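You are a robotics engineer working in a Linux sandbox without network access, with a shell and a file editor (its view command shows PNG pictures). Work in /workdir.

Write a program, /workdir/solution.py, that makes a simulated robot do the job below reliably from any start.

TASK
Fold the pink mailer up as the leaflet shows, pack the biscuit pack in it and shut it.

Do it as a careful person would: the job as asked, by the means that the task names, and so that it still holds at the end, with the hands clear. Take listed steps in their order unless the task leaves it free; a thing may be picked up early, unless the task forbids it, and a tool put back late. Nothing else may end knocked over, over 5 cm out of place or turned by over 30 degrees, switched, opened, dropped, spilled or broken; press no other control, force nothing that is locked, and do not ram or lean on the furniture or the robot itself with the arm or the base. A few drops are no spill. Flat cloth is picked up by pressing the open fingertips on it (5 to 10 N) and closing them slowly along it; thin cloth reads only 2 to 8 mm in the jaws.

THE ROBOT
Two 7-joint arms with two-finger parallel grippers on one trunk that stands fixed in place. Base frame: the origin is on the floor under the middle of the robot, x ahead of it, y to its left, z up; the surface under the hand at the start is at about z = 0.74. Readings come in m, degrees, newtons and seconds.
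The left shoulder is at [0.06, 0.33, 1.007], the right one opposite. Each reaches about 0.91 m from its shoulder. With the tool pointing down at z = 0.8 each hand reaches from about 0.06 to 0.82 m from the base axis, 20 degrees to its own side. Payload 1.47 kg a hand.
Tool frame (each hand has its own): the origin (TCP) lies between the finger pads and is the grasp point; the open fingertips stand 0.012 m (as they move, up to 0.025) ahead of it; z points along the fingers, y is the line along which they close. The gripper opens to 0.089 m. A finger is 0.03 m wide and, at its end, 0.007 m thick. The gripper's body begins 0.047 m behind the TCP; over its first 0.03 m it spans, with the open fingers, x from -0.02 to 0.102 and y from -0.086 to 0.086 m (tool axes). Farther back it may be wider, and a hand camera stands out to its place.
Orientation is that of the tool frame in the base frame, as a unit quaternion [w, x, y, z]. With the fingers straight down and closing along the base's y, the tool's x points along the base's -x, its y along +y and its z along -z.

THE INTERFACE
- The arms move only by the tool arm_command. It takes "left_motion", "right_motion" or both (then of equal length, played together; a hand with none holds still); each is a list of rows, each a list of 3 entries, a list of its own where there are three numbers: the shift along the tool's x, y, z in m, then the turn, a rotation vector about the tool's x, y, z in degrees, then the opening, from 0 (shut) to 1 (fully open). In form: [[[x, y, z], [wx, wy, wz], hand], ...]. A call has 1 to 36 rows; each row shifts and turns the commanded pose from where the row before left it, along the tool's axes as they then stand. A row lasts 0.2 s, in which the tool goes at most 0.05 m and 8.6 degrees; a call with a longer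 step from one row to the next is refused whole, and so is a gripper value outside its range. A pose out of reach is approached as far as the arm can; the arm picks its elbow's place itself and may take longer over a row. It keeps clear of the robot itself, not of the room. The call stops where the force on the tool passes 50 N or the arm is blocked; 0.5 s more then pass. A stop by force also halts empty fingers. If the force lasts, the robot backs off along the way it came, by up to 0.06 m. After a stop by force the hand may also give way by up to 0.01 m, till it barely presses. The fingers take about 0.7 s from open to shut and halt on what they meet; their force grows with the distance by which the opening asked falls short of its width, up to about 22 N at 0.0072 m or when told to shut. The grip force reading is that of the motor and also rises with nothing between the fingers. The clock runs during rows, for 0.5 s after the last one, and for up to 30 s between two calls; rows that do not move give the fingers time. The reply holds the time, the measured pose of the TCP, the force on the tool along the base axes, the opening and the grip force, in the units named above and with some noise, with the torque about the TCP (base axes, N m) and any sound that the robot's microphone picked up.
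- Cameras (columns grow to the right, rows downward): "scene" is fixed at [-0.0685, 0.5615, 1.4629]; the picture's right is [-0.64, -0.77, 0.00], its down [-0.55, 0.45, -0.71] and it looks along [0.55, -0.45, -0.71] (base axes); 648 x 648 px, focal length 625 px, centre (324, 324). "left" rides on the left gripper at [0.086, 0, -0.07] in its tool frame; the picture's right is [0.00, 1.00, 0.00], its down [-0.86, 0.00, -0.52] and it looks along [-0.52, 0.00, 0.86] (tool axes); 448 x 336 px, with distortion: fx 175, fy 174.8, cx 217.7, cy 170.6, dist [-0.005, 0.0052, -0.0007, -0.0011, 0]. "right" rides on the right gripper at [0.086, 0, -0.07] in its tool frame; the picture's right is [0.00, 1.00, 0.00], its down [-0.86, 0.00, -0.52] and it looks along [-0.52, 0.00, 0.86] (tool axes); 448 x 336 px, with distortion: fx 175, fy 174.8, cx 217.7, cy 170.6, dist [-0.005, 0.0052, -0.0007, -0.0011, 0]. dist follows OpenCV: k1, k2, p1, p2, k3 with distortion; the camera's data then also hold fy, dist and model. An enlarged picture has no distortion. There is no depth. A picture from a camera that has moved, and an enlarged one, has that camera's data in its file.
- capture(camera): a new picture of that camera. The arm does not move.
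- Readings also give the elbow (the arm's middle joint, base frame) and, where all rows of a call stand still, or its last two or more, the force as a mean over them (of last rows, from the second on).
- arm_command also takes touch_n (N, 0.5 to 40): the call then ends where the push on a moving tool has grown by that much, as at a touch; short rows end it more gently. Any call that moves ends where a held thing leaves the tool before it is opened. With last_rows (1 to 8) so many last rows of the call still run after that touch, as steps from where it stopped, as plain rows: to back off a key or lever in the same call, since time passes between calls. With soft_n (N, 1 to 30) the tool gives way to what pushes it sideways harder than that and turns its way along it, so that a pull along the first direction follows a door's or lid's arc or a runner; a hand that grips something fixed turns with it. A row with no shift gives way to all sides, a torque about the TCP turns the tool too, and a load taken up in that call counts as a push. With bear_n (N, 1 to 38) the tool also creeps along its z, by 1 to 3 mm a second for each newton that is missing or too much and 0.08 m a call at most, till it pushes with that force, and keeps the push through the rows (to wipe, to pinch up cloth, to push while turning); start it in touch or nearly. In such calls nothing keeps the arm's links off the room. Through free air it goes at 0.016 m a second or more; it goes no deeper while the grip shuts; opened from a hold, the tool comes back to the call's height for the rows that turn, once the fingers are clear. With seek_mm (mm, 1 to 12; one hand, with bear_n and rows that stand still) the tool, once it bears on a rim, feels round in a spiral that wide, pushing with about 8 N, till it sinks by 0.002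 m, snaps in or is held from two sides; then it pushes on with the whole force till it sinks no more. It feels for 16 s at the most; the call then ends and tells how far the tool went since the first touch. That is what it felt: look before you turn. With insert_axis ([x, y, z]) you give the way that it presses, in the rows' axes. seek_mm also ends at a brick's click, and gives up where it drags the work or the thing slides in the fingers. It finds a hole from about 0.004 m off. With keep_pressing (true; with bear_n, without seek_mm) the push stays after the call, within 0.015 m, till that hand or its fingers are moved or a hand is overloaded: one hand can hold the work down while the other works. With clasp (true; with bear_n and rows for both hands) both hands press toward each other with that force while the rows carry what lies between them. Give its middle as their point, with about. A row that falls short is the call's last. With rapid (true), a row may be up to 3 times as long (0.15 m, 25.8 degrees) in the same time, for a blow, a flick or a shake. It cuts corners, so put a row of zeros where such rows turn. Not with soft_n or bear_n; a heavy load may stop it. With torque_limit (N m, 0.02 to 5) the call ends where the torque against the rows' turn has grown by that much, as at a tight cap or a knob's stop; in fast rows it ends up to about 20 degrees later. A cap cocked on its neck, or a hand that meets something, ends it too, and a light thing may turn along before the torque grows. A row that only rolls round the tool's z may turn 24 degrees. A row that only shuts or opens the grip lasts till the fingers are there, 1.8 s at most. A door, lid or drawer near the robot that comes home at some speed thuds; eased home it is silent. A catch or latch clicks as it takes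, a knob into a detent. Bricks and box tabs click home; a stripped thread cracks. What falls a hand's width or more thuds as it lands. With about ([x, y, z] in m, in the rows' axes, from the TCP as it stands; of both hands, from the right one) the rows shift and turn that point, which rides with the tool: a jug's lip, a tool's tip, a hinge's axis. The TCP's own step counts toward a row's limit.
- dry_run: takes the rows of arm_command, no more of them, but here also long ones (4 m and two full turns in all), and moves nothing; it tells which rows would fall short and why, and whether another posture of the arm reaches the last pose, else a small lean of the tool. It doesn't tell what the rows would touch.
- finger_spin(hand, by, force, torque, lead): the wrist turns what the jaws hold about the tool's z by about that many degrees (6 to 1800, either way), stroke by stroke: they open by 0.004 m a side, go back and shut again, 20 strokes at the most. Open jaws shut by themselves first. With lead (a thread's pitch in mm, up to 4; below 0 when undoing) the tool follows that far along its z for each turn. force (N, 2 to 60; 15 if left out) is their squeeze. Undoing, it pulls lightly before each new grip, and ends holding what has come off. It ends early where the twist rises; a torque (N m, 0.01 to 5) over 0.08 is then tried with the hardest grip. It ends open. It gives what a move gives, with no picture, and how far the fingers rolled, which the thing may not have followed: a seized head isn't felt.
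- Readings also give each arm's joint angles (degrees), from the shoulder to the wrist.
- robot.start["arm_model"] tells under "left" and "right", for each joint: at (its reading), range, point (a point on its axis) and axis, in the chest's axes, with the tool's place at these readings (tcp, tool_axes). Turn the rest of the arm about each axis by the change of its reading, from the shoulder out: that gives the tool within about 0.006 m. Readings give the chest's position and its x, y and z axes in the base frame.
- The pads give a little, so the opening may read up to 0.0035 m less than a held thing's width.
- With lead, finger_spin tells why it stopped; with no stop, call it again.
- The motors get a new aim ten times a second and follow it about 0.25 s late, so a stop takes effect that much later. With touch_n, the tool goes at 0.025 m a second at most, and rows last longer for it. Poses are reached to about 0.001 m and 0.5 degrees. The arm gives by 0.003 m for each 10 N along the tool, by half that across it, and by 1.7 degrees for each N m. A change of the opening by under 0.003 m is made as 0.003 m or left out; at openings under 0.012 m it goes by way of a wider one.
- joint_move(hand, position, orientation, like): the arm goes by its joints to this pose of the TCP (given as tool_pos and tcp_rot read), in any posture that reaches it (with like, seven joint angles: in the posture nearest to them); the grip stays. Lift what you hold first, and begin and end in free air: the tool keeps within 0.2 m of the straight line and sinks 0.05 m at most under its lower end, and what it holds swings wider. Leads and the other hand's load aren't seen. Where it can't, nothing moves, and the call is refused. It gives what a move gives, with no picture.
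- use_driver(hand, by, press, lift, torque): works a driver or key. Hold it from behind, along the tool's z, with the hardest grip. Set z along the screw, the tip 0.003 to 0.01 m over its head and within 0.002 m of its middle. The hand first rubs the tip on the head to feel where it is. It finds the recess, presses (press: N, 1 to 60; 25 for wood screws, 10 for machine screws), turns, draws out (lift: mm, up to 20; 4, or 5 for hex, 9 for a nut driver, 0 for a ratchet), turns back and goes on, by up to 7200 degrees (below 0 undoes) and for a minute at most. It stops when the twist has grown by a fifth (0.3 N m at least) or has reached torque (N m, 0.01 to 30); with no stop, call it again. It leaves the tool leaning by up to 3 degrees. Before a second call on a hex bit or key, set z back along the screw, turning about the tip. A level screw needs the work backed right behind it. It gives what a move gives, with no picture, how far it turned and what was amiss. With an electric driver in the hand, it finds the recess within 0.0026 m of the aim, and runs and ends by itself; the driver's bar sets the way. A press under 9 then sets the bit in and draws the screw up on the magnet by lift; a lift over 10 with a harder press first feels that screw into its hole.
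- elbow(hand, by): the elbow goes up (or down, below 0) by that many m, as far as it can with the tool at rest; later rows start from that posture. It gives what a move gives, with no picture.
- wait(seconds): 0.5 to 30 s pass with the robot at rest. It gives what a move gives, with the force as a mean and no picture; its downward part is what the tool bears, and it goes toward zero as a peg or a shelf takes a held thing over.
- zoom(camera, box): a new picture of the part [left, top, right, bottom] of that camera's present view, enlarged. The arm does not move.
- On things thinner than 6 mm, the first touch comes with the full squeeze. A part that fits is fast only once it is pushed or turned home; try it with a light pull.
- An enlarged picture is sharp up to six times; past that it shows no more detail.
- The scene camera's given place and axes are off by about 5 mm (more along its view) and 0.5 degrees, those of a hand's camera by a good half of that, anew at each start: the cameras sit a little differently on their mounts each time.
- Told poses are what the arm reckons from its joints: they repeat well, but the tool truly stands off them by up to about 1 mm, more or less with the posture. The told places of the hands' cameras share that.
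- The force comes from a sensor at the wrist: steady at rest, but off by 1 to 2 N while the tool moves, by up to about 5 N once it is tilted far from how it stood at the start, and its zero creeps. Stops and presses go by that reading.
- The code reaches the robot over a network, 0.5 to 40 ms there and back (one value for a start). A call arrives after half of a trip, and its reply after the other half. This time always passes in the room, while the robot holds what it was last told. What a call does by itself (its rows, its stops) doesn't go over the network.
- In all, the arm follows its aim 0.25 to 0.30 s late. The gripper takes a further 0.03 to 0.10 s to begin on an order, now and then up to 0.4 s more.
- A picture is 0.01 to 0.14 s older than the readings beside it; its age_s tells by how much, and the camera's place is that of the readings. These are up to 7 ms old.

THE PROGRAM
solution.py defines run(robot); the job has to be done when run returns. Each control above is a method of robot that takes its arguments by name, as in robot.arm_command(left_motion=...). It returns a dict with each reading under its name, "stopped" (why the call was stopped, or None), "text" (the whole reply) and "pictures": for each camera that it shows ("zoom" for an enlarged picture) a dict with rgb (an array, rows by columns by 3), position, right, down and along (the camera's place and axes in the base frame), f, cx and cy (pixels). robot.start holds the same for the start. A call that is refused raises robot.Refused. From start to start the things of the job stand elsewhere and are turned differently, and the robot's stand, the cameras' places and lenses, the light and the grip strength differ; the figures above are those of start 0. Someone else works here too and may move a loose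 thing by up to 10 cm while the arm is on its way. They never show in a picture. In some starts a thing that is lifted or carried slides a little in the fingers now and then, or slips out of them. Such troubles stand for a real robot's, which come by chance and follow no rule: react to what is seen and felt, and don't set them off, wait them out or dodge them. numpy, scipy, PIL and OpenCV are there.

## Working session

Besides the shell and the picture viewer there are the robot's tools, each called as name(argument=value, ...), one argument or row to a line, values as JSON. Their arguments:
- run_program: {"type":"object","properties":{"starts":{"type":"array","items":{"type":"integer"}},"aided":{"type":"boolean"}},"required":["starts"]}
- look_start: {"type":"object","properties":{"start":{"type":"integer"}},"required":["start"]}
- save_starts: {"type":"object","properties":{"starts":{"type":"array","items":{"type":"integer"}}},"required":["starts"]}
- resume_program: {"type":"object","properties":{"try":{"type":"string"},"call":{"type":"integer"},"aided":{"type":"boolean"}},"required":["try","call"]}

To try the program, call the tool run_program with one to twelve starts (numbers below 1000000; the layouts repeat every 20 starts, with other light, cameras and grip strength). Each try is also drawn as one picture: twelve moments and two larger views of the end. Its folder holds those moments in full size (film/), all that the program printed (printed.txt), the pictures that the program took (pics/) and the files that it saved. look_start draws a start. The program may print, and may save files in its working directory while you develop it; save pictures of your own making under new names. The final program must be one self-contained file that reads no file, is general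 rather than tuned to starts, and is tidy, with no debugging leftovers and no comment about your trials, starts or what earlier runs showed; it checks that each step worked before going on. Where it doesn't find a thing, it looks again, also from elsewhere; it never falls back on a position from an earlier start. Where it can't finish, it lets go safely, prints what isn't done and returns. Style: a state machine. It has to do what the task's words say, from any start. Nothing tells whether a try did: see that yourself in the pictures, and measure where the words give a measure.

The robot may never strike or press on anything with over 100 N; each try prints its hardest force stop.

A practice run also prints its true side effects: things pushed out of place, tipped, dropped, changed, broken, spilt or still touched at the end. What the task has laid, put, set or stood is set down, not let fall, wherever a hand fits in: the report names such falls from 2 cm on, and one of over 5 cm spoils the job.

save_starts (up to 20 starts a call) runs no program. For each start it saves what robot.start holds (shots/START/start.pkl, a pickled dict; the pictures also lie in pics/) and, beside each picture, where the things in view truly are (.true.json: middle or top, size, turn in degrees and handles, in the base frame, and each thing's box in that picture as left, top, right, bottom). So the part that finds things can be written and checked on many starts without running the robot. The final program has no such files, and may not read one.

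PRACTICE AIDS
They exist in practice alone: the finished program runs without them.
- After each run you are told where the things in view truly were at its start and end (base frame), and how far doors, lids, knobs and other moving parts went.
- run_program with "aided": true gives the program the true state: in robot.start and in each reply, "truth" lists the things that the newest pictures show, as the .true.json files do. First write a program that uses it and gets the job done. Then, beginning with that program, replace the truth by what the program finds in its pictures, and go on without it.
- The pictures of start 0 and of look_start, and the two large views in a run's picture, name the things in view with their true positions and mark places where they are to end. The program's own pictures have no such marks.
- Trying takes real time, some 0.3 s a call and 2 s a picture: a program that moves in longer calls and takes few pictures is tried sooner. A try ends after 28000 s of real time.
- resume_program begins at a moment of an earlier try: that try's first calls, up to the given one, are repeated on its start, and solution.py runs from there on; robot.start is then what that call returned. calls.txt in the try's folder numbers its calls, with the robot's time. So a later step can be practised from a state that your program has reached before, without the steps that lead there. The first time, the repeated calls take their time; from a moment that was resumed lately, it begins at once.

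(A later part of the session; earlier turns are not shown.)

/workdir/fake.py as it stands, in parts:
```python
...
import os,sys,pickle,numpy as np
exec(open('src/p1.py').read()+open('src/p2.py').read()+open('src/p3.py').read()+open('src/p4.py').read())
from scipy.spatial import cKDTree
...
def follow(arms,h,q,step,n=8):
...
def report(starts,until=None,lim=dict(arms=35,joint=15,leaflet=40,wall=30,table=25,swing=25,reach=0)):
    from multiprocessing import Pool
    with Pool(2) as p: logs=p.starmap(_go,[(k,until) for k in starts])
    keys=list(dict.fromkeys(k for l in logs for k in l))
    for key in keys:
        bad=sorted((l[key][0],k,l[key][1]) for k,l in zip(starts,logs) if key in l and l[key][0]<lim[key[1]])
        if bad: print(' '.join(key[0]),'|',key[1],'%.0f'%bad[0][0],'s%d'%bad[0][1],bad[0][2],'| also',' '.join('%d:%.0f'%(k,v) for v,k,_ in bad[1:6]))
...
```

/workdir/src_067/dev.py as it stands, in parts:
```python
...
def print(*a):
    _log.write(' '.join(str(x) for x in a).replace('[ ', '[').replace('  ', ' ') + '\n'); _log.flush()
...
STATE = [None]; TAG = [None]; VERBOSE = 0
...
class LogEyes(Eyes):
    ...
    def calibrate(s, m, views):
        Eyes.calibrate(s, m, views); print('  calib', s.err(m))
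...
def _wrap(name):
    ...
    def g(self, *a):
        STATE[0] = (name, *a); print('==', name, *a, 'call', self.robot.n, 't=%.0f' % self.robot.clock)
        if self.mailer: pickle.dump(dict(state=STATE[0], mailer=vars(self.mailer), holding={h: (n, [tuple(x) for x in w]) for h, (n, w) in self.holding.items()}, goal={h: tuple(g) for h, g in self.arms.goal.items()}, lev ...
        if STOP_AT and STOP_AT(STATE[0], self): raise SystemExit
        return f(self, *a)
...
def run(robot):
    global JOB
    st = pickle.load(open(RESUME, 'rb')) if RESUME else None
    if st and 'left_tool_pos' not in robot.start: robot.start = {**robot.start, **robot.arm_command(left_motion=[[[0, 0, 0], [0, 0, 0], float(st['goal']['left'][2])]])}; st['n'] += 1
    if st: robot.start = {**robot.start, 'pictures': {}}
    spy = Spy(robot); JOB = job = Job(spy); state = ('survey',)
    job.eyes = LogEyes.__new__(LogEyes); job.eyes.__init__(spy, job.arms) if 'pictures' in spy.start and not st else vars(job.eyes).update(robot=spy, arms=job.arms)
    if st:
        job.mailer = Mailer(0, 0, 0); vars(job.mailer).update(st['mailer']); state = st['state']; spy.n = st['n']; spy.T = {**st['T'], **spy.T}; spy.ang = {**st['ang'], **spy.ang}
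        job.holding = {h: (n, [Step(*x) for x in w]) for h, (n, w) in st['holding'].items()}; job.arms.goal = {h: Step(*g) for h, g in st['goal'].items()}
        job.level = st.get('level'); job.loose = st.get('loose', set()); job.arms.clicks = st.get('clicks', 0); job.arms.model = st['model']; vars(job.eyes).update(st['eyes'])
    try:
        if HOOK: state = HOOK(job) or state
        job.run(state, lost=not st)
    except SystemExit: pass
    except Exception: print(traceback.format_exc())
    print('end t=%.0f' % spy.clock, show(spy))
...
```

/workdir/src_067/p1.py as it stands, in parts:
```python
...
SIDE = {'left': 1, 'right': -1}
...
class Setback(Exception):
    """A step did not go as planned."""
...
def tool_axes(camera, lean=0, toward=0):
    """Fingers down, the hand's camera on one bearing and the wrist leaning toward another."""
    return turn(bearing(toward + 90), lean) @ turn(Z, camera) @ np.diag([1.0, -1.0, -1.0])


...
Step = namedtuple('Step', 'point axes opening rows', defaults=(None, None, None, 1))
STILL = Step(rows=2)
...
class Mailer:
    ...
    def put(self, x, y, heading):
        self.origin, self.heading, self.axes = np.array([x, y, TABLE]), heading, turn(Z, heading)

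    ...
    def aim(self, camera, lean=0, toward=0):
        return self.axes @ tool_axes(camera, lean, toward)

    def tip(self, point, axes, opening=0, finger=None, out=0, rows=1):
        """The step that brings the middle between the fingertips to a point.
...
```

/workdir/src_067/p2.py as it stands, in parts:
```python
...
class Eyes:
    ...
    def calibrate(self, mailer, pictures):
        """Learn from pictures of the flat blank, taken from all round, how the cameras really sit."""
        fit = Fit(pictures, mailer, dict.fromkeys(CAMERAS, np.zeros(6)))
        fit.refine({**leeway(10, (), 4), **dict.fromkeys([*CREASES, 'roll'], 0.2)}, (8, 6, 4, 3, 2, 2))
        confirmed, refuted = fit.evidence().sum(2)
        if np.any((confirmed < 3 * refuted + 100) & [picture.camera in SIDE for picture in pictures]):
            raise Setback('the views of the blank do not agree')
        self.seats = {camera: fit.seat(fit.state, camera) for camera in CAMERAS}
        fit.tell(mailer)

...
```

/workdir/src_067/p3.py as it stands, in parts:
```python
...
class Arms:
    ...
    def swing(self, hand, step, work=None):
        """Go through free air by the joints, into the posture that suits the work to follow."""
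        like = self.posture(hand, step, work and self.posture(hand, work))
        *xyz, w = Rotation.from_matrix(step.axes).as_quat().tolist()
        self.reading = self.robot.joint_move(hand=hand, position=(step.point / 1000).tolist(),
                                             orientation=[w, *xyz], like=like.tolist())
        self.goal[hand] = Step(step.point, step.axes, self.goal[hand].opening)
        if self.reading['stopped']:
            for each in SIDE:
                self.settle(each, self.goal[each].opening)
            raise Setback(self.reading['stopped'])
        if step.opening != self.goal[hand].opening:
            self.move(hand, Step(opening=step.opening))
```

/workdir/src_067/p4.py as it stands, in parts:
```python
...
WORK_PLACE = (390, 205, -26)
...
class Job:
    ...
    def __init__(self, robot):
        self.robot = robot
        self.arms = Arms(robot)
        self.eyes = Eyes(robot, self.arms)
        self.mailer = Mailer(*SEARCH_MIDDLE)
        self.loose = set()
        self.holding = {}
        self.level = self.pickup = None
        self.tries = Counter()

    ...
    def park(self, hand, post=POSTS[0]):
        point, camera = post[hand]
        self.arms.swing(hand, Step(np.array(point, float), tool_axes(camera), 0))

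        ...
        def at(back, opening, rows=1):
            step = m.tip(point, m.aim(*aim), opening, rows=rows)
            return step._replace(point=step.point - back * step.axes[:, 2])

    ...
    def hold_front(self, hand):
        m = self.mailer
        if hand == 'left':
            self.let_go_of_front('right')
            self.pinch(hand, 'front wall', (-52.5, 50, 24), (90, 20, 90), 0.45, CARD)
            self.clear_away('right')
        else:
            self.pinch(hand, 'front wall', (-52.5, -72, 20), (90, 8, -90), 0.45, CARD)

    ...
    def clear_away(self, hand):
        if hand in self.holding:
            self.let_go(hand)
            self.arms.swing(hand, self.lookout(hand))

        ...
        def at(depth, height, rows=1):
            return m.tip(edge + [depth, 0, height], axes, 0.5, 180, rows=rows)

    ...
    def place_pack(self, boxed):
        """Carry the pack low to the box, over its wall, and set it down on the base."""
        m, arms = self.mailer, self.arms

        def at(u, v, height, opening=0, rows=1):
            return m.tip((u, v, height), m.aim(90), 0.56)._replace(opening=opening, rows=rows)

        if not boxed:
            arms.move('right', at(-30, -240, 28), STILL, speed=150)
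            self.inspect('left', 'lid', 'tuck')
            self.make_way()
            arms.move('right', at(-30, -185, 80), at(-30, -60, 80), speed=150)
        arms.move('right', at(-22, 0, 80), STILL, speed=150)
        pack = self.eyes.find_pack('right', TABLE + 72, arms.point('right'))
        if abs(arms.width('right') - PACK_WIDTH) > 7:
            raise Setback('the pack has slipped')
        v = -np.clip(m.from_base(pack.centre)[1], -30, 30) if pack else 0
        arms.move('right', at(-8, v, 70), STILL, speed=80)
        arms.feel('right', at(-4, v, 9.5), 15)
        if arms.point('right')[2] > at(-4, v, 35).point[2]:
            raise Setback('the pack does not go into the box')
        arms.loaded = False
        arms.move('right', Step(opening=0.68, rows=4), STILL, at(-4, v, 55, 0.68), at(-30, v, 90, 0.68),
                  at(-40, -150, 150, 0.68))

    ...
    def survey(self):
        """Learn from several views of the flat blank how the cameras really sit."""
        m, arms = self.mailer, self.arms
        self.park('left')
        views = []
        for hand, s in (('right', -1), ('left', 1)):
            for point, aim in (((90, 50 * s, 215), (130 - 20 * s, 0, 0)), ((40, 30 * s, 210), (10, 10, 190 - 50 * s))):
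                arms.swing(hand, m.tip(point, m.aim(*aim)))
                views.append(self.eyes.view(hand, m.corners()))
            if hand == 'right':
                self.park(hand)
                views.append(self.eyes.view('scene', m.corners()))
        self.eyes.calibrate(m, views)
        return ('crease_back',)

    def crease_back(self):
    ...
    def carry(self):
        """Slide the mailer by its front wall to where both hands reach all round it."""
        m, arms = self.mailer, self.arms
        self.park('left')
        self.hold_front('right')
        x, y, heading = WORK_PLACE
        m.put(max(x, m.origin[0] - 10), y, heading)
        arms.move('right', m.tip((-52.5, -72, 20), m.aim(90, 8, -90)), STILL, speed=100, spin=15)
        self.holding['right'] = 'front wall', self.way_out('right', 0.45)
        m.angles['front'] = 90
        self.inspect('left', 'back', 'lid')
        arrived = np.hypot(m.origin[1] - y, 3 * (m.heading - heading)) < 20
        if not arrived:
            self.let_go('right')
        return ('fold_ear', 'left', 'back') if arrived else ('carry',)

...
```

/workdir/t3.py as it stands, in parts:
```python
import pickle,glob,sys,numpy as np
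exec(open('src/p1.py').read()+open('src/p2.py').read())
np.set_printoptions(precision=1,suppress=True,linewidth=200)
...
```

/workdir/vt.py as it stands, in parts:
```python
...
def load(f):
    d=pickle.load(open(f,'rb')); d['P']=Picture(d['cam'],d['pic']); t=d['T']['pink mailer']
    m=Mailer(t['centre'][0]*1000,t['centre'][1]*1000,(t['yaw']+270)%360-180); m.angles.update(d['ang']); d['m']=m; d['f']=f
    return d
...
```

```bash
cd /workdir; python - <<'E'
p='src/p3.py'; t=open(p).read()
t=t.replace('''        if step.opening != self.goal[hand].opening:
            self.move(hand, Step(opening=step.opening))
''','''        self.move(hand, Step(opening=step.opening))
''')
t=t.replace('"""Go through free air by the joints, into the posture that suits the work to follow."""','"""Go through free air by the joints, into the posture that suits the work to follow, and come to rest."""')
open(p,'w').write(t)
p='src/p2.py'; t=open(p).read()
t=t.replace("(confirmed < 3 * refuted + 100)","(confirmed < 1.5 * refuted + 100)")
open(p,'w').write(t)
E
cat > h2.py <<'E'
def HOOK(job):
    """wrong beliefs (as if things were moved) and a dropped pack"""
    done = set(); arms = job.arms
    def once(k):
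        if k in done: return False
        done.add(k); print('!! inject', k); return True
    pin = job.pin
    def pin2(name):
        if once('mailer moved'): m = job.mailer; m.put(m.origin[0] + 40, m.origin[1] + 75, m.heading + 12)
        pin(name)
    job.pin = pin2
    pinch = job.pinch
    def pinch2(*a):
        if once('mailer moved before carry'): m = job.mailer; m.put(m.origin[0] + 30, m.origin[1] - 70, m.heading - 8)
        pinch(*a)
    job.pinch = pinch2
    fp = job.find_pack
    def fp2():
        p = fp()
        return p._replace(centre=p.centre + [-70, 60, 0], along=p.along + 20) if once('pack moved') else p
    job.find_pack = fp2
    mw = job.make_way
    def mw2():
        mw()
        if arms.loaded and once('pack slips'):
            arms.move('right', Step(opening=0.7, rows=3), STILL); raise Setback('slip')
    job.make_way = mw2
    feel = arms.feel
    def feel2(hand, step, speed):
        if arms.loaded and once('pack does not go in'): raise Setback('no go')
        return feel(hand, step, speed)
    arms.feel = feel2
E
cat > h3.py <<'E'
def HOOK(job):
    """a stop half way through the longest move of each state's first try"""
    done = set(); arms = job.arms; mv = arms.move
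    def move(hand, *steps, **k):
        s = STATE[0]
        if s and s not in done and len(steps) >= 7 and s[1:] != ('left', 'front') and s[1:] != ('right', 'front'):
            done.add(s); print('!! inject', s); mv(hand, *steps[:int(len(steps) * PART)], **k); raise Setback('injected')
        mv(hand, *steps, **k)
    arms.move = move
E
./B "$(cat h2.py)"
```

```text
(no output)
```

run_program(
  starts=[156,161],
  aided=true,
)

```text
start 156: the program ran to its end; ended at 920 s after 527 calls; force stops 0; side effects: order pack on the floor; order pack was dropped, not set down; biscuit pack was let fall 72 cm into its place; picture: runs/069_start156/film.png
truly, at the start (base frame, m): pink mailer middle [0.39, 0.118, 0.741], turned -101.0 degrees; biscuit pack middle [0.604, -0.131, 0.75], turned -15.0 degrees; pink mailer inside top [0.394, 0.117, 0.743], turned -101.0 degrees; pink mailer right back ear middle [0.445, -0.007, 0.741], turned to 0.0 degrees (shut 90.0, open 0.0); pink mailer right inner wall middle [0.356, -0.058, 0.741], turned to 0.0 degrees (shut 90.0, open 0.0); pink mailer right lid wing middle [0.526, -0.011, 0.741], turned to 0.0 degrees (shut 90.0, open 0.0); pink mailer right wall top middle [0.362, -0.029, 0.741], turned to 0.0 degrees (shut 90.0, open 0.0); pink mailer right outer wall middle [0.368, 0.0, 0.741], turned to -0.0 degrees (shut 90.0, open 0.0); pink mailer back wall middle [0.468, 0.103, 0.741], turned to -0.0 degrees (shut 90.0, open 0.0); pink mailer right front ear middle [0.293, 0.022, 0.741], turned to -0.0 degrees (shut 90.0, open 0.0); pink mailer lid middle [0.544, 0.089, 0.741], turned to -0.0 degrees (shut 90.0, open 0.0); pink mailer tuck flap middle [0.616, 0.075, 0.741], turned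 to -0.0 degrees (shut 90.0, open 0.0); pink mailer left outer wall middle [0.413, 0.236, 0.741], turned to -0.0 degrees (shut 90.0, open 0.0); pink mailer left wall top middle [0.418, 0.265, 0.741], turned to 0.0 degrees (shut 90.0, open 0.0); pink mailer left front ear middle [0.335, 0.244, 0.741], turned to -0.0 degrees (shut 90.0, open 0.0); pink mailer left inner wall middle [0.424, 0.294, 0.741], turned to 0.0 degrees (shut 90.0, open 0.0)
truly, at the end (base frame, m): pink mailer middle [0.392, 0.206, 0.741], turned -115.0 degrees; biscuit pack middle [0.371, -0.047, 0.01], turned -25.0 degrees; pink mailer inside top [0.395, 0.204, 0.743], turned -115.0 degrees; pink mailer left lid wing middle [0.479, 0.255, 0.849], turned to 92.0 degrees (shut 90.0, open 0.0); pink mailer left wall top middle [0.429, 0.288, 0.795], turned to 81.5 degrees (shut 90.0, open 0.0); pink mailer left front ear middle [0.402, 0.3, 0.767], turned to 89.5 degrees (shut 90.0, open 0.0); pink mailer left outer wall middle [0.431, 0.291, 0.768], turned to 89.5 degrees (shut 90.0, open 0.0); pink mailer left inner wall middle [0.428, 0.284, 0.77], turned to 97.6 degrees (shut 90.0, open 0.0); pink mailer right lid wing middle [0.411, 0.108, 0.849], turned to 94.2 degrees (shut 90.0, open 0.0); pink mailer left back ear middle [0.456, 0.275, 0.767], turned to 89.4 degrees (shut 90.0, open 0.0); pink mailer tuck flap middle [0.47, 0.17, 0.906], turned to 54.9 degrees (shut 90.0, open 0.0); pink mailer front wall middle [0.344, 0.228, 0.768], turned to 89.9 degrees (shut 90.0, open 0.0); pink mailer lid middle [0.46, 0.174, 0.84], turned to -25.6 degrees (shut 90.0, open 0.0); pink mailer right wall top middle [0.354, 0.124, 0.795], turned to 80.1 degrees (shut 90.0, open 0.0); pink mailer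 right back ear middle [0.381, 0.111, 0.767], turned to 89.5 degrees (shut 90.0, open 0.0); pink mailer back wall middle [0.44, 0.184, 0.768], turned to 89.5 degrees (shut 90.0, open 0.0)
truly, parts that move: pink mailer right back ear turns from 90 (shut) to 0 (open) degrees: 0 at the start, -31.8 to 163.4 on the way, 89.5 at the end; pink mailer right inner wall turns from 90 (shut) to 0 (open) degrees: 0 at the start, 0 to 109.7 on the way, 99 at the end; pink mailer right lid wing turns from 90 (shut) to 0 (open) degrees: 0 at the start, 0 to 162.6 on the way, 94.2 at the end; pink mailer right wall top turns from 90 (shut) to 0 (open) degrees: 0 at the start, 0 to 93.6 on the way, 80.1 at the end; pink mailer right outer wall turns from 90 (shut) to 0 (open) degrees: -0 at the start, -0.1 to 90.6 on the way, 89.5 at the end; pink mailer back wall turns from 90 (shut) to 0 (open) degrees: -0 at the start, -0 to 149.2 on the way, 89.5 at the end; pink mailer right front ear turns from 90 (shut) to 0 (open) degrees: -0 at the start, -27.9 to 162.1 on the way, 89.5 at the end; pink mailer lid turns from 90 (shut) to 0 (open) degrees: -0 at the start, -48.8 to 1.4 on the way, -25.6 at the end

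start 161: the program ran to its end; ended at 957 s after 512 calls; force stops 0; side effects: order pack on the floor; order pack was dropped, not set down; picture: runs/069_start161/film.png
truly, at the start (base frame, m): pink mailer middle [0.406, 0.167, 0.741], turned -64.0 degrees; biscuit pack middle [0.547, -0.172, 0.75], turned 123.0 degrees; pink mailer inside top [0.41, 0.169, 0.743], turned -64.0 degrees; pink mailer right inner wall middle [0.486, 0.006, 0.741], turned to 0.0 degrees (shut 90.0, open 0.0); pink mailer right wall top middle [0.473, 0.033, 0.741], turned to 0.0 degrees (shut 90.0, open 0.0); pink mailer right front ear middle [0.386, 0.032, 0.741], turned to -0.0 degrees (shut 90.0, open 0.0); pink mailer right outer wall middle [0.459, 0.059, 0.741], turned to -0.0 degrees (shut 90.0, open 0.0); pink mailer left outer wall middle [0.353, 0.275, 0.741], turned to -0.0 degrees (shut 90.0, open 0.0); pink mailer left back ear middle [0.426, 0.302, 0.741], turned to 0.0 degrees (shut 90.0, open 0.0); pink mailer back wall middle [0.477, 0.202, 0.741], turned to -0.0 degrees (shut 90.0, open 0.0); pink mailer left wall top middle [0.34, 0.301, 0.741], turned to 0.0 degrees (shut 90.0, open 0.0); pink mailer left front ear middle [0.287, 0.234, 0.741], turned to -0.0 degrees (shut 90.0, open 0.0); pink mailer front wall middle [0.336, 0.132, 0.741], turned to 0.0 degrees (shut 90.0, open 0.0); pink mailer left inner wall middle [0.327, 0.328, 0.741], turned to 0.0 degrees (shut 90.0, open 0.0); pink mailer left lid wing middle [0.502, 0.327, 0.741], turned to 0.0 degrees (shut 90.0, open 0.0); pink mailer lid middle [0.546, 0.236, 0.741], turned to -0.0 degrees (shut 90.0, open 0.0)
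truly, at the end (base frame, m): pink mailer middle [0.394, 0.205, 0.741], turned -116.0 degrees; biscuit pack middle [0.468, -0.043, 0.01], turned 51.0 degrees; pink mailer inside top [0.398, 0.203, 0.743], turned -116.0 degrees; pink mailer left lid wing middle [0.482, 0.252, 0.849], turned to 93.5 degrees (shut 90.0, open 0.0); pink mailer left wall top middle [0.434, 0.286, 0.795], turned to 81.0 degrees (shut 90.0, open 0.0); pink mailer left front ear middle [0.408, 0.299, 0.767], turned to 89.5 degrees (shut 90.0, open 0.0); pink mailer left outer wall middle [0.436, 0.289, 0.768], turned to 89.5 degrees (shut 90.0, open 0.0); pink mailer left inner wall middle [0.432, 0.283, 0.77], turned to 98.2 degrees (shut 90.0, open 0.0); pink mailer right lid wing middle [0.411, 0.107, 0.849], turned to 94.1 degrees (shut 90.0, open 0.0); pink mailer left back ear middle [0.461, 0.273, 0.767], turned to 89.5 degrees (shut 90.0, open 0.0); pink mailer tuck flap middle [0.471, 0.167, 0.906], turned to 55.1 degrees (shut 90.0, open 0.0); pink mailer front wall middle [0.347, 0.228, 0.768], turned to 90.1 degrees (shut 90.0, open 0.0); pink mailer lid middle [0.461, 0.172, 0.84], turned to -25.7 degrees (shut 90.0, open 0.0); pink mailer right wall top middle [0.354, 0.124, 0.795], turned to 80.6 degrees (shut 90.0, open 0.0); pink mailer right back ear middle [0.381, 0.111, 0.767], turned to 89.5 degrees (shut 90.0, open 0.0); pink mailer back wall middle [0.441, 0.182, 0.768], turned to 89.7 degrees (shut 90.0, open 0.0)
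truly, parts that move: pink mailer right inner wall turns from 90 (shut) to 0 (open) degrees: 0 at the start, 0 to 109.8 on the way, 98.5 at the end; pink mailer right wall top turns from 90 (shut) to 0 (open) degrees: 0 at the start, 0 to 98.7 on the way, 80.6 at the end; pink mailer right front ear turns from 90 (shut) to 0 (open) degrees: -0 at the start, -21 to 161.6 on the way, 89.5 at the end; pink mailer right outer wall turns from 90 (shut) to 0 (open) degrees: -0 at the start, -0.1 to 90.6 on the way, 89.5 at the end; pink mailer left outer wall turns from 90 (shut) to 0 (open) degrees: -0 at the start, -0 to 90.6 on the way, 89.5 at the end; pink mailer left back ear turns from 90 (shut) to 0 (open) degrees: 0 at the start, -44.4 to 162.1 on the way, 89.5 at the end; pink mailer back wall turns from 90 (shut) to 0 (open) degrees: -0 at the start, -0 to 152.5 on the way, 89.7 at the end; pink mailer left wall top turns from 90 (shut) to 0 (open) degrees: 0 at the start, 0 to 99.1 on the way, 81 at the end
```

```bash
cd /workdir; for d in runs/069*; do echo "# $d"; grep -v -e '^ look' -e heard -e '== fold_ear' -e '== r' $d/log.txt | cut -c1-150; done
```

```text
# runs/069_start156
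 search True 3 390 118 -11 e[-0.4 1.1 0.1] 2436/156 
== survey call 3 t=0
 calib 390 118 -11 e[0.3 -0.2 0.4] 2436/156 
== crease_back call 20 t=28
!! inject mailer moved
 BAD look 31 390 118 -11 e[42.1 73.7 12.4] 65/990 F=-0-0 B=-0-0
Setback in "crease back": the mailer is not as it was expected
 search True 41 389 118 -11 e[-0.7 1.4 0.5] 1782/219 B=-0+0 F=-0+0
== crease_back call 51 t=78
== crease_front call 79 t=124
== fold_front call 92 t=144
== fold_back call 99 t=163
== carry call 116 t=208
!! inject mailer moved before carry
 BAD look 124 389 119 -10 e[50. -57.2 -7.6] 141/1959 
Setback in "carry": the mailer is not as it was expected
 search True 132 389 119 -10 e[0.9 -1.2 0.3] 1969/344 B=88+0 F=86+0 L=1-0
== carry call 142 t=258
== square_back call 203 t=383
== fold_wing left call 263 t=508
== fold_wing right call 274 t=538
== fold_tuck call 291 t=577
== pack call 299 t=599
 pack 303 right None true [604. -131. 750.] -15
 pack 304 scene [334.1 -216.5] 346 0.77 true [604. -131. 750.] -15 e[2.5 1.3] 1
!! inject pack moved
 pack 307 right [332.4 -217.3] 344 0.87 true [604. -131. 750.] -15 e[0.6 1.3] -1
 pack 309 right [330.5 -218.5] 345 0.78 true [604. -131. 750.] -15 e[-1.7 0.9] 0
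!! inject pack slips
Setback in "pack": slip
 search True 331 392 206 -25 e[1.9 -1.1 0.7] 1298/171 B=90+2 F=90-1 LO=90-0 LW=92-0 L=-26-3 RO=90+2 RW=94+2 T=55+3
== pack call 341 t=687
 pack 346 right None true [371. -47. 10.] -25
 pack 347 scene None true [371. -47. 10.] -25
 pack 348 left None true [371. -47. 10.] -25
 pack 351 right None true [371. -47. 10.] -25
 pack 352 scene None true [371. -47. 10.] -25
 pack 353 left None true [371. -47. 10.] -25
 pack 356 right None true [371. -47. 10.] -25
 pack 357 scene None true [371. -47. 10.] -25
 pack 358 left None true [371. -47. 10.] -25
 pack 361 right None true [371. -47. 10.] -25
 pack 362 scene None true [371. -47. 10.] -25
 pack 363 left None true [371. -47. 10.] -25
Setback in "pack": the pack is not in sight
 search True 370 392 206 -25 e[1.9 -1.1 0.7] 1311/170 B=90+2 F=90-1 LO=90-0 LW=92-0 L=-26-3 RO=90+2 RW=94+2 T=55+3
== pack call 380 t=738
 pack 385 right None true [371. -47. 10.] -25
 pack 386 scene None true [371. -47. 10.] -25
 pack 387 left None true [371. -47. 10.] -25
 pack 390 right None true [371. -47. 10.] -25
 pack 391 scene None true [371. -47. 10.] -25
 pack 392 left None true [371. -47. 10.] -25
 pack 395 right None true [371. -47. 10.] -25
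 pack 396 scene None true [371. -47. 10.] -25
 pack 397 left None true [371. -47. 10.] -25
 pack 400 right None true [371. -47. 10.] -25
 pack 401 scene None true [371. -47. 10.] -25
 pack 402 left None true [371. -47. 10.] -25
Setback in "pack": the pack is not in sight
 search True 409 392 206 -25 e[1.9 -1.1 0.7] 1303/167 B=90+2 F=90-1 LO=90-0 LW=92-0 L=-26-3 RO=90+2 RW=94+2 T=55+3
== pack call 419 t=790
 pack 424 right None true [371. -47. 10.] -25
 pack 425 scene None true [371. -47. 10.] -25
 pack 426 left None true [371. -47. 10.] -25
 pack 429 right None true [371. -47. 10.] -25
 pack 430 scene None true [371. -47. 10.] -25
 pack 431 left None true [371. -47. 10.] -25
 pack 434 right None true [371. -47. 10.] -25
 pack 435 scene None true [371. -47. 10.] -25
 pack 436 left None true [371. -47. 10.] -25
 pack 439 right None true [371. -47. 10.] -25
 pack 440 scene None true [371. -47. 10.] -25
 pack 441 left None true [371. -47. 10.] -25
Setback in "pack": the pack is not in sight
 search True 448 392 206 -25 e[1.8 -1.3 0.6] 1297/181 B=90+2 F=90-1 LO=90-0 LW=92-0 L=-26-3 RO=90+2 RW=94+2 T=55+3
== pack call 458 t=844
 pack 463 right None true [371. -47. 10.] -25
 pack 464 scene None true [371. -47. 10.] -25
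 pack 465 left None true [371. -47. 10.] -25
 pack 468 right None true [371. -47. 10.] -25
 pack 469 scene None true [371. -47. 10.] -25
 pack 470 left None true [371. -47. 10.] -25
 pack 473 right None true [371. -47. 10.] -25
 pack 474 scene None true [371. -47. 10.] -25
 pack 475 left None true [371. -47. 10.] -25
 pack 478 right None true [371. -47. 10.] -25
 pack 479 scene None true [371. -47. 10.] -25
 pack 480 left None true [371. -47. 10.] -25
Setback in "pack": the pack is not in sight
 search True 487 392 206 -25 e[2. -1.2 0.7] 1304/169 B=90+2 F=90-1 LO=90-0 LW=92-0 L=-26-3 RO=90+2 RW=94+2 T=55+3
== pack call 497 t=897
 pack 502 right None true [371. -47. 10.] -25
 pack 503 scene None true [371. -47. 10.] -25
 pack 504 left None true [371. -47. 10.] -25
 pack 507 right None true [371. -47. 10.] -25
 pack 508 scene None true [371. -47. 10.] -25
 pack 509 left None true [371. -47. 10.] -25
 pack 512 right None true [371. -47. 10.] -25
 pack 513 scene None true [371. -47. 10.] -25
 pack 514 left None true [371. -47. 10.] -25
 pack 517 right None true [371. -47. 10.] -25
 pack 518 scene None true [371. -47. 10.] -25
 pack 519 left None true [371. -47. 10.] -25
Setback in "pack": the pack is not in sight
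Not done: the step "pack" and all after it, up to shutting the packed mailer.
end t=920 392 206 -25 t0 B=90 F=90 LBE=89 LFE=90 LI=98 LO=90 LT=82 LW=92 L=-26 RBE=90 RFE=90 RI=99 RO=90 RT=80 RW=94 T=55
# runs/069_start161
 search True 3 406 167 26 e[-1.5 2.  0.6] 2339/120 
== survey call 3 t=0
 calib 406 167 26 e[-0.  0.6 0.1] 2339/120 
== crease_back call 20 t=28
!! inject mailer moved
 BAD look 31 406 167 26 e[77.9 34.9 12.1] 52/1011 F=-0+1 B=-0+1
Setback in "crease back": the mailer is not as it was expected
 search True 41 406 167 26 e[-1.1 2.2 0.1] 1372/357 B=-0+4 F=-0-6
== crease_back call 51 t=83
== crease_front call 77 t=125
== fold_front call 91 t=147
== fold_back call 98 t=167
== carry call 115 t=214
!! inject mailer moved before carry
 BAD look 123 406 168 28 e[ 3.9 -75.4 -8. ] 296/1423 
Setback in "carry": the mailer is not as it was expected
 search True 131 406 168 28 e[-0.6 -0.5 0.1] 1324/557 B=90-0 F=85+1 L=1+1
== carry call 141 t=273
== square_back call 202 t=402
== fold_wing left call 262 t=528
== fold_wing right call 273 t=559
== fold_tuck call 290 t=600
== pack call 298 t=623
 pack 302 right [302.9 -270.3] 123 0.64 true [547. -172. 750.] 123 e[-2.2 -0.4] 0
!! inject pack moved
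 pack 305 right None true [547. -172. 750.] 123
Setback in "pack": the pack is no longer where it was
 search True 313 394 205 -26 e[0.1 -0.9 -0.6] 574/237 B=90-1 F=90+26 LO=90-3 LW=94-0 L=-26-0 RO=90+1 RW=94-1 T=55+3
== pack call 323 t=677
 pack 328 right [303. -270.5] 123 0.65 true [547. -172. 750.] 123 e[-2.3 -0.3] 0
 pack 331 right [304.1 -269.9] 124 0.82 true [547. -172. 750.] 123 e[-1. -0.2] 1
 pack 333 right [303.6 -269.1] 123 0.79 true [547. -172. 750.] 123 e[-1.1 0.7] 0
!! inject pack slips
Setback in "pack": slip
 search True 355 394 205 -26 e[0. -1.2 -0.5] 570/233 B=90-0 F=90+20 LO=90-3 LW=94+0 L=-26-0 RO=90+1 RW=94-1 T=55+2
== pack call 365 t=757
 pack 370 right None true [468. -43. 10.] 51
 pack 371 scene None true [468. -43. 10.] 51
 pack 372 left None true [468. -43. 10.] 51
 pack 375 right None true [468. -43. 10.] 51
 pack 376 scene None true [468. -43. 10.] 51
 pack 377 left None true [468. -43. 10.] 51
 pack 380 right None true [468. -43. 10.] 51
 pack 381 scene None true [468. -43. 10.] 51
 pack 382 left None true [468. -43. 10.] 51
 pack 385 right None true [468. -43. 10.] 51
 pack 386 scene None true [468. -43. 10.] 51
 pack 387 left None true [468. -43. 10.] 51
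Setback in "pack": the pack is not in sight
 search True 394 394 205 -26 e[-0. -1.2 -0.5] 565/250 B=90-1 F=90+20 LO=90-3 LW=94-0 L=-26-0 RO=90+1 RW=94-1 T=55+2
== pack call 404 t=817
 pack 409 right None true [468. -43. 10.] 51
 pack 410 scene None true [468. -43. 10.] 51
 pack 411 left None true [468. -43. 10.] 51
 pack 414 right None true [468. -43. 10.] 51
 pack 415 scene None true [468. -43. 10.] 51
 pack 416 left None true [468. -43. 10.] 51
 pack 419 right None true [468. -43. 10.] 51
 pack 420 scene None true [468. -43. 10.] 51
 pack 421 left None true [468. -43. 10.] 51
 pack 424 right None true [468. -43. 10.] 51
 pack 425 scene None true [468. -43. 10.] 51
 pack 426 left None true [468. -43. 10.] 51
Setback in "pack": the pack is not in sight
 search True 433 394 205 -26 e[-0.1 -0.2 -0.6] 610/205 B=90+1 F=90+20 LO=90-2 LW=94-0 L=-26-2 RO=90+3 RW=94+1 T=55+3
== pack call 443 t=875
 pack 448 right None true [468. -43. 10.] 51
 pack 449 scene None true [468. -43. 10.] 51
 pack 450 left None true [468. -43. 10.] 51
 pack 453 right None true [468. -43. 10.] 51
 pack 454 scene None true [468. -43. 10.] 51
 pack 455 left None true [468. -43. 10.] 51
 pack 458 right None true [468. -43. 10.] 51
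 pack 459 scene None true [468. -43. 10.] 51
 pack 460 left None true [468. -43. 10.] 51
 pack 463 right None true [468. -43. 10.] 51
 pack 464 scene None true [468. -43. 10.] 51
 pack 465 left None true [468. -43. 10.] 51
Setback in "pack": the pack is not in sight
 search True 472 394 205 -26 e[-0.1 -0.6 -0.4] 608/216 B=90+1 F=90+23 LO=90-2 LW=94+0 L=-26-2 RO=90+1 RW=94+0 T=55+2
== pack call 482 t=932
 pack 487 right None true [468. -43. 10.] 51
 pack 488 scene None true [468. -43. 10.] 51
 pack 489 left None true [468. -43. 10.] 51
 pack 492 right None true [468. -43. 10.] 51
 pack 493 scene None true [468. -43. 10.] 51
 pack 494 left None true [468. -43. 10.] 51
 pack 497 right None true [468. -43. 10.] 51
 pack 498 scene None true [468. -43. 10.] 51
 pack 499 left None true [468. -43. 10.] 51
 pack 502 right None true [468. -43. 10.] 51
 pack 503 scene None true [468. -43. 10.] 51
 pack 504 left None true [468. -43. 10.] 51
Setback in "pack": the pack is not in sight
Not done: the step "pack" and all after it, up to shutting the packed mailer.
end t=957 394 205 -26 t0 B=90 F=90 LBE=90 LFE=90 LI=98 LO=90 LT=81 LW=94 L=-26 RBE=90 RFE=90 RI=98 RO=90 RT=81 RW=94 T=55
```

```bash
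cd /workdir; python - <<'E'
p='src/p4.py'; t=open(p).read()
t=t.replace('''            arms.move('right', at(-30, -240, 28), STILL, speed=150)''','''            arms.move('right', at(70, -245, 28), STILL, speed=150)''')
t=t.replace('''            arms.move('right', at(-30, -185, 80), at(-30, -60, 80), speed=150)''','''            arms.move('right', at(20, -200, 80), at(-30, -125, 80), at(-30, -60, 80), speed=150)''')
t=t.replace('''        x, y, heading = WORK_PLACE
        m.put(max(x, m.origin[0] - 10), y, heading)
''','''        x, y, heading = WORK_PLACE
        m.put(max(x, self.table_edge + 160), y, heading)
''')
t=t.replace('''        self.eyes.calibrate(m, views)
''','''        self.eyes.calibrate(m, views)
        self.table_edge = m.origin[0] - 110
''')
t=t.replace("self.level = self.pickup = None","self.level = self.pickup = self.table_edge = None")
open(p,'w').write(t)
p='src/dev.py'; t=open(p).read()
t=t.replace("level=self.level,","level=self.level, edge=self.table_edge,").replace("job.level = st.get('level');","job.level = st.get('level'); job.table_edge = st.get('edge') or job.mailer.origin[0] - 110;")
open(p,'w').write(t)
E
cat > t2.py <<'E'
from fake import *
report(list(range(20)))
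E
export OMP_NUM_THREADS=1; time python t2.py; python - <<'E'
import pickle,numpy as np
P=pickle.load(open('poses.pkl','rb')); L=pickle.load(open('leaflets.pkl','rb'))
for k in range(20): print(k, np.round([P[k][0]*1000,P[k][1]*1000,np.degrees(P[k][2])]), np.round(L[k][:3]), end=' | ' if k%2==0 else '\n')
E
```

```text
survey | wall -33 s7 r.arm1 x174 z1319 q[ 105.  -35.  -78.   99.  -36.   83. -145.] SW survey:351 0.1 | also 9:22 10:27
crease_back | table 23 s0 l pin:98<pin:-608 | also 1:23 2:23 3:23 4:23 5:23
crease_front | arms 28 s0 l.knuckle/r.knuckle lift_edge:260<crease_front:372 | also 3:28 19:28 12:28 2:28 13:28
fold_back | leaflet 24 s5 l.knuckle fold_back:417 | also 4:25 11:26 12:30 13:35
carry | wall 10 s9 r.arm1 x-1 z1284 q[ 56. -32.  -0. 153.   6.  53. -40.] SW pinch:122<hold_front:142 1.0 | also 17:20 8:30 6:30
carry | swing 14 s12 r.finger/right wing SW pinch:122<hold_front:142 0.4 | also 13:20 19:20 0:20 2:21 3:22
fold_ear left back | leaflet 29 s13 l.body fold_ear:464 | also 18:37
fold_ear right back | swing 24 s3 r.finger/right wing SW go:166<inspect:170 0.2 | also 
raise_side right | arms 22 s0 l.box/r.knuckle raise_side:530 | also 1:22 2:22 3:22 4:22 5:22
raise_side left | arms 26 s0 l.knuckle/r.body raise_side:530 | also 1:26 2:26 3:26 4:26 5:26
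roll_side left | joint 14 s13 l.q7 roll_and_press:566<roll_side:541 | also 9:14 5:14 18:14 6:14 14:14
fold_wing left | leaflet 22 s13 l.body fold_wing:601 | also 18:28
fold_tuck | arms 34 s18 l.arm3/r.cam fold_tuck:626 | also 17:34 12:34 9:34 10:34 14:34
shut | arms 31 s0 l.knuckle/r.box shut:671 | also 1:31 2:31 4:31 5:31 6:31
0 [370. 193. -10.] [675. 238.   8.] | 1 [406. 167.  26.] [782. 304.  -5.]
2 [346. 139. -13.] [713.  58. -11.] | 3 [411. 172.  -6.] [730. 189.  14.]
4 [387. 172.  -3.] [676.  70. -17.] | 5 [340. 161.   4.] [635. 219.   8.]
6 [301. 161.  -1.] [663.  84.   5.] | 7 [351.  74.   8.] [735.  80.  10.]
8 [312.  44.  -4.] [638.  46.   2.] | 9 [309. 113.   3.] [666. 136.   3.]
10 [344.  99.   3.] [695. 148.   7.] | 11 [359. 109.   7.] [664. 155.   4.]
12 [320. 181. -12.] [618.  61.  -0.] | 13 [332. 211.  -3.] [646. 170.  17.]
14 [334. 113.   9.] [738. 158.  15.] | 15 [359. 136.  -4.] [729.   9.  -7.]
16 [390. 118. -11.] [743. 123.   2.] | 17 [326. 134. -11.] [647. 171.   4.]
18 [311. 166.  12.] [634. 226.  15.] | 19 [385. 194.  -4.] [722. 207.  -7.]
real	2m35.537s
user	4m38.903s
sys	0m0.135s
```

```bash
cd /workdir; python - <<'E'
p='src/p4.py'; t=open(p).read()
t=t.replace('''        self.park('left')
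        self.hold_front('right')
''','''        self.park('left')
        self.clear_away('right')
        self.hold_front('right')
''')
open(p,'w').write(t)
E
cat > t2.py <<'E'
from fake import *
report([12,13,19,0,2,3,9,1],'fold_ear',dict(arms=25,joint=15,leaflet=20,wall=30,table=20,swing=45,reach=0))
E
export OMP_NUM_THREADS=1; time python t2.py
```

```text
survey | wall 22 s9 r.arm1 x107 z1369 q[  81.  -21.  -44.  114.  -17.   80. -136.] SW survey:351 0.1 | also 
carry | joint 10 s1 r.q7 SW clear_away:151<carry:435 1.0 | also 
carry | wall 10 s9 r.arm1 x-1 z1284 q[ 56. -32.  -0. 153.   6.  53. -40.] SW pinch:122<hold_front:142 1.0 | also 
carry | swing 32 s3 r.finger/right wing SW clear_away:151<carry:435 0.1 | also 19:32 13:36 0:37 12:38 9:41
real	0m18.460s
user	0m35.494s
sys	0m0.119s
```

```bash
cd /workdir; python - <<'E'
p='src/p4.py'; t=open(p).read()
t=t.replace('''        m = self.mailer
        return m.tip((10, 160 * SIDE[hand], 215), m.aim(160 if hand == 'left' else 180))
''','''        return self.mailer.tip((10, 160 * SIDE[hand], 215), tool_axes(144 - 10 * SIDE[hand]))
''')
open(p,'w').write(t)
E
export OMP_NUM_THREADS=1; python t2.py; cat > t4.py <<'E'
from fake import *
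report([1,3,8,9,12,13],None,dict(arms=21,joint=13,leaflet=20,wall=10,table=20,swing=24,reach=0))
E
RECOVER=1 python t4.py;  ./B "$(cat h2.py)"
```

```text
survey | wall 22 s9 r.arm1 x107 z1369 q[  81.  -21.  -44.  114.  -17.   80. -136.] SW survey:350 0.1 | also 
carry | wall 10 s9 r.arm1 x-1 z1284 q[ 56. -32.  -0. 153.   6.  53. -40.] SW pinch:122<hold_front:142 1.0 | also 
carry | swing 32 s3 r.finger/right wing SW clear_away:151<carry:434 0.1 | also 19:32 13:36 0:37 12:38 9:41
```

run_program(
  starts=[163,161],
  aided=true,
)

```text
start 163: the program ran to its end; ended at 1263 s after 658 calls; force stops 0; side effects: none; picture: runs/070_start163/film.png
truly, at the start (base frame, m): pink mailer middle [0.411, 0.172, 0.741], turned -96.0 degrees; biscuit pack middle [0.588, -0.084, 0.75], turned 129.0 degrees; pink mailer inside top [0.415, 0.172, 0.743], turned -96.0 degrees; pink mailer right inner wall middle [0.393, -0.006, 0.741], turned to 0.0 degrees (shut 90.0, open 0.0); pink mailer right wall top middle [0.396, 0.023, 0.741], turned to 0.0 degrees (shut 90.0, open 0.0); pink mailer right back ear middle [0.477, 0.052, 0.741], turned to 0.0 degrees (shut 90.0, open 0.0); pink mailer right outer wall middle [0.399, 0.053, 0.741], turned to -0.0 degrees (shut 90.0, open 0.0); pink mailer right lid wing middle [0.557, 0.055, 0.741], turned to 0.0 degrees (shut 90.0, open 0.0); pink mailer right front ear middle [0.323, 0.068, 0.741], turned to -0.0 degrees (shut 90.0, open 0.0); pink mailer left wall top middle [0.426, 0.321, 0.741], turned to 0.0 degrees (shut 90.0, open 0.0); pink mailer left outer wall middle [0.423, 0.291, 0.741], turned to -0.0 degrees (shut 90.0, open 0.0); pink mailer left inner wall middle [0.429, 0.35, 0.741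], turned to 0.0 degrees (shut 90.0, open 0.0); pink mailer left front ear middle [0.345, 0.292, 0.741], turned to -0.0 degrees (shut 90.0, open 0.0); pink mailer back wall middle [0.49, 0.164, 0.741], turned to -0.0 degrees (shut 90.0, open 0.0); pink mailer left back ear middle [0.5, 0.276, 0.741], turned to 0.0 degrees (shut 90.0, open 0.0); pink mailer lid middle [0.567, 0.156, 0.741], turned to -0.0 degrees (shut 90.0, open 0.0)
truly, at the end (base frame, m): pink mailer middle [0.432, 0.011, 0.741], turned -112.0 degrees; biscuit pack middle [0.432, -0.009, 0.753], turned 68.0 degrees; pink mailer inside top [0.436, 0.01, 0.743], turned -112.0 degrees; pink mailer right lid wing middle [0.427, -0.079, 0.845], turned to 79.1 degrees (shut 90.0, open 0.0); pink mailer tuck flap middle [0.454, 0.002, 0.908], turned to 54.9 degrees (shut 90.0, open 0.0); pink mailer right wall top middle [0.399, -0.073, 0.795], turned to 81.0 degrees (shut 90.0, open 0.0); pink mailer lid middle [0.476, -0.006, 0.845], turned to 2.9 degrees (shut 90.0, open 0.0); pink mailer right outer wall middle [0.398, -0.076, 0.768], turned to 89.5 degrees (shut 90.0, open 0.0); pink mailer right inner wall middle [0.4, -0.069, 0.77], turned to 98.1 degrees (shut 90.0, open 0.0); pink mailer right back ear middle [0.426, -0.083, 0.766], turned to 89.5 degrees (shut 90.0, open 0.0); pink mailer right front ear middle [0.371, -0.062, 0.767], turned to 89.5 degrees (shut 90.0, open 0.0); pink mailer left lid wing middle [0.488, 0.076, 0.845], turned to 92.2 degrees (shut 90.0, open 0.0); pink mailer back wall middle [0.48, -0.008, 0.768], turned to 91.2 degrees (shut 90.0, open 0.0); pink mailer front wall middle [0.383, 0.031, 0.768], turned to 89.9 degrees (shut 90.0, open 0.0); pink mailer left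 wall top middle [0.465, 0.095, 0.795], turned to 80.7 degrees (shut 90.0, open 0.0); pink mailer left inner wall middle [0.464, 0.092, 0.77], turned to 98.4 degrees (shut 90.0, open 0.0)
truly, parts that move: pink mailer right inner wall turns from 90 (shut) to 0 (open) degrees: 0 at the start, 0 to 109.5 on the way, 98.1 at the end; pink mailer right wall top turns from 90 (shut) to 0 (open) degrees: 0 at the start, 0 to 98.7 on the way, 81 at the end; pink mailer right back ear turns from 90 (shut) to 0 (open) degrees: 0 at the start, -43.5 to 163.3 on the way, 89.5 at the end; pink mailer right outer wall turns from 90 (shut) to 0 (open) degrees: -0 at the start, -0.1 to 90.5 on the way, 89.5 at the end; pink mailer right lid wing turns from 90 (shut) to 0 (open) degrees: 0 at the start, 0 to 160.1 on the way, 79.1 at the end; pink mailer right front ear turns from 90 (shut) to 0 (open) degrees: -0 at the start, -22.3 to 161.1 on the way, 89.5 at the end; pink mailer left wall top turns from 90 (shut) to 0 (open) degrees: 0 at the start, 0 to 99.2 on the way, 80.7 at the end; pink mailer left outer wall turns from 90 (shut) to 0 (open) degrees: -0 at the start, -0 to 90.5 on the way, 89.5 at the end

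start 161: the program ran to its end; ended at 1248 s after 595 calls; force stops 0; side effects: none; picture: runs/070_start161/film.png
truly, at the start (base frame, m): pink mailer middle [0.406, 0.167, 0.741], turned -64.0 degrees; biscuit pack middle [0.547, -0.172, 0.75], turned 123.0 degrees; pink mailer inside top [0.41, 0.169, 0.743], turned -64.0 degrees; pink mailer right inner wall middle [0.486, 0.006, 0.741], turned to 0.0 degrees (shut 90.0, open 0.0); pink mailer right wall top middle [0.473, 0.033, 0.741], turned to 0.0 degrees (shut 90.0, open 0.0); pink mailer right front ear middle [0.386, 0.032, 0.741], turned to -0.0 degrees (shut 90.0, open 0.0); pink mailer right outer wall middle [0.459, 0.059, 0.741], turned to -0.0 degrees (shut 90.0, open 0.0); pink mailer left outer wall middle [0.353, 0.275, 0.741], turned to -0.0 degrees (shut 90.0, open 0.0); pink mailer left back ear middle [0.426, 0.302, 0.741], turned to 0.0 degrees (shut 90.0, open 0.0); pink mailer back wall middle [0.477, 0.202, 0.741], turned to -0.0 degrees (shut 90.0, open 0.0); pink mailer left wall top middle [0.34, 0.301, 0.741], turned to 0.0 degrees (shut 90.0, open 0.0); pink mailer left front ear middle [0.287, 0.234, 0.741], turned to -0.0 degrees (shut 90.0, open 0.0); pink mailer front wall middle [0.336, 0.132, 0.741], turned to 0.0 degrees (shut 90.0, open 0.0); pink mailer left inner wall middle [0.327, 0.328, 0.741], turned to 0.0 degrees (shut 90.0, open 0.0); pink mailer left lid wing middle [0.502, 0.327, 0.741], turned to 0.0 degrees (shut 90.0, open 0.0); pink mailer lid middle [0.546, 0.236, 0.741], turned to -0.0 degrees (shut 90.0, open 0.0)
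truly, at the end (base frame, m): pink mailer middle [0.432, 0.012, 0.741], turned -109.0 degrees; biscuit pack middle [0.434, -0.009, 0.753], turned 71.0 degrees; pink mailer inside top [0.436, 0.011, 0.743], turned -109.0 degrees; pink mailer right lid wing middle [0.432, -0.079, 0.845], turned to 79.2 degrees (shut 90.0, open 0.0); pink mailer tuck flap middle [0.455, 0.004, 0.908], turned to 55.3 degrees (shut 90.0, open 0.0); pink mailer right wall top middle [0.403, -0.074, 0.795], turned to 81.5 degrees (shut 90.0, open 0.0); pink mailer lid middle [0.477, -0.003, 0.845], turned to 2.9 degrees (shut 90.0, open 0.0); pink mailer right outer wall middle [0.402, -0.077, 0.768], turned to 89.5 degrees (shut 90.0, open 0.0); pink mailer right inner wall middle [0.404, -0.07, 0.77], turned to 97.7 degrees (shut 90.0, open 0.0); pink mailer right back ear middle [0.431, -0.083, 0.766], turned to 89.5 degrees (shut 90.0, open 0.0); pink mailer right front ear middle [0.375, -0.064, 0.767], turned to 89.5 degrees (shut 90.0, open 0.0); pink mailer left lid wing middle [0.485, 0.079, 0.845], turned to 93.9 degrees (shut 90.0, open 0.0); pink mailer back wall middle [0.481, -0.005, 0.768], turned to 91.2 degrees (shut 90.0, open 0.0); pink mailer front wall middle [0.382, 0.029, 0.768], turned to 89.9 degrees (shut 90.0, open 0.0); pink mailer left wall top middle [0.461, 0.097, 0.795], turned to 80.6 degrees (shut 90.0, open 0.0); pink mailer left inner wall middle [0.46, 0.094, 0.77], turned to 98.5 degrees (shut 90.0, open 0.0)
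truly, parts that move: pink mailer right inner wall turns from 90 (shut) to 0 (open) degrees: 0 at the start, 0 to 104.7 on the way, 97.7 at the end; pink mailer right wall top turns from 90 (shut) to 0 (open) degrees: 0 at the start, 0 to 98.4 on the way, 81.5 at the end; pink mailer right front ear turns from 90 (shut) to 0 (open) degrees: -0 at the start, -26.8 to 162 on the way, 89.5 at the end; pink mailer right outer wall turns from 90 (shut) to 0 (open) degrees: -0 at the start, -0.1 to 90.6 on the way, 89.5 at the end; pink mailer left outer wall turns from 90 (shut) to 0 (open) degrees: -0 at the start, -0 to 90.5 on the way, 89.5 at the end; pink mailer left back ear turns from 90 (shut) to 0 (open) degrees: 0 at the start, -43.7 to 161.9 on the way, 89.5 at the end; pink mailer back wall turns from 90 (shut) to 0 (open) degrees: -0 at the start, -0 to 152.3 on the way, 91.2 at the end; pink mailer left wall top turns from 90 (shut) to 0 (open) degrees: 0 at the start, 0 to 99.1 on the way, 80.6 at the end
```

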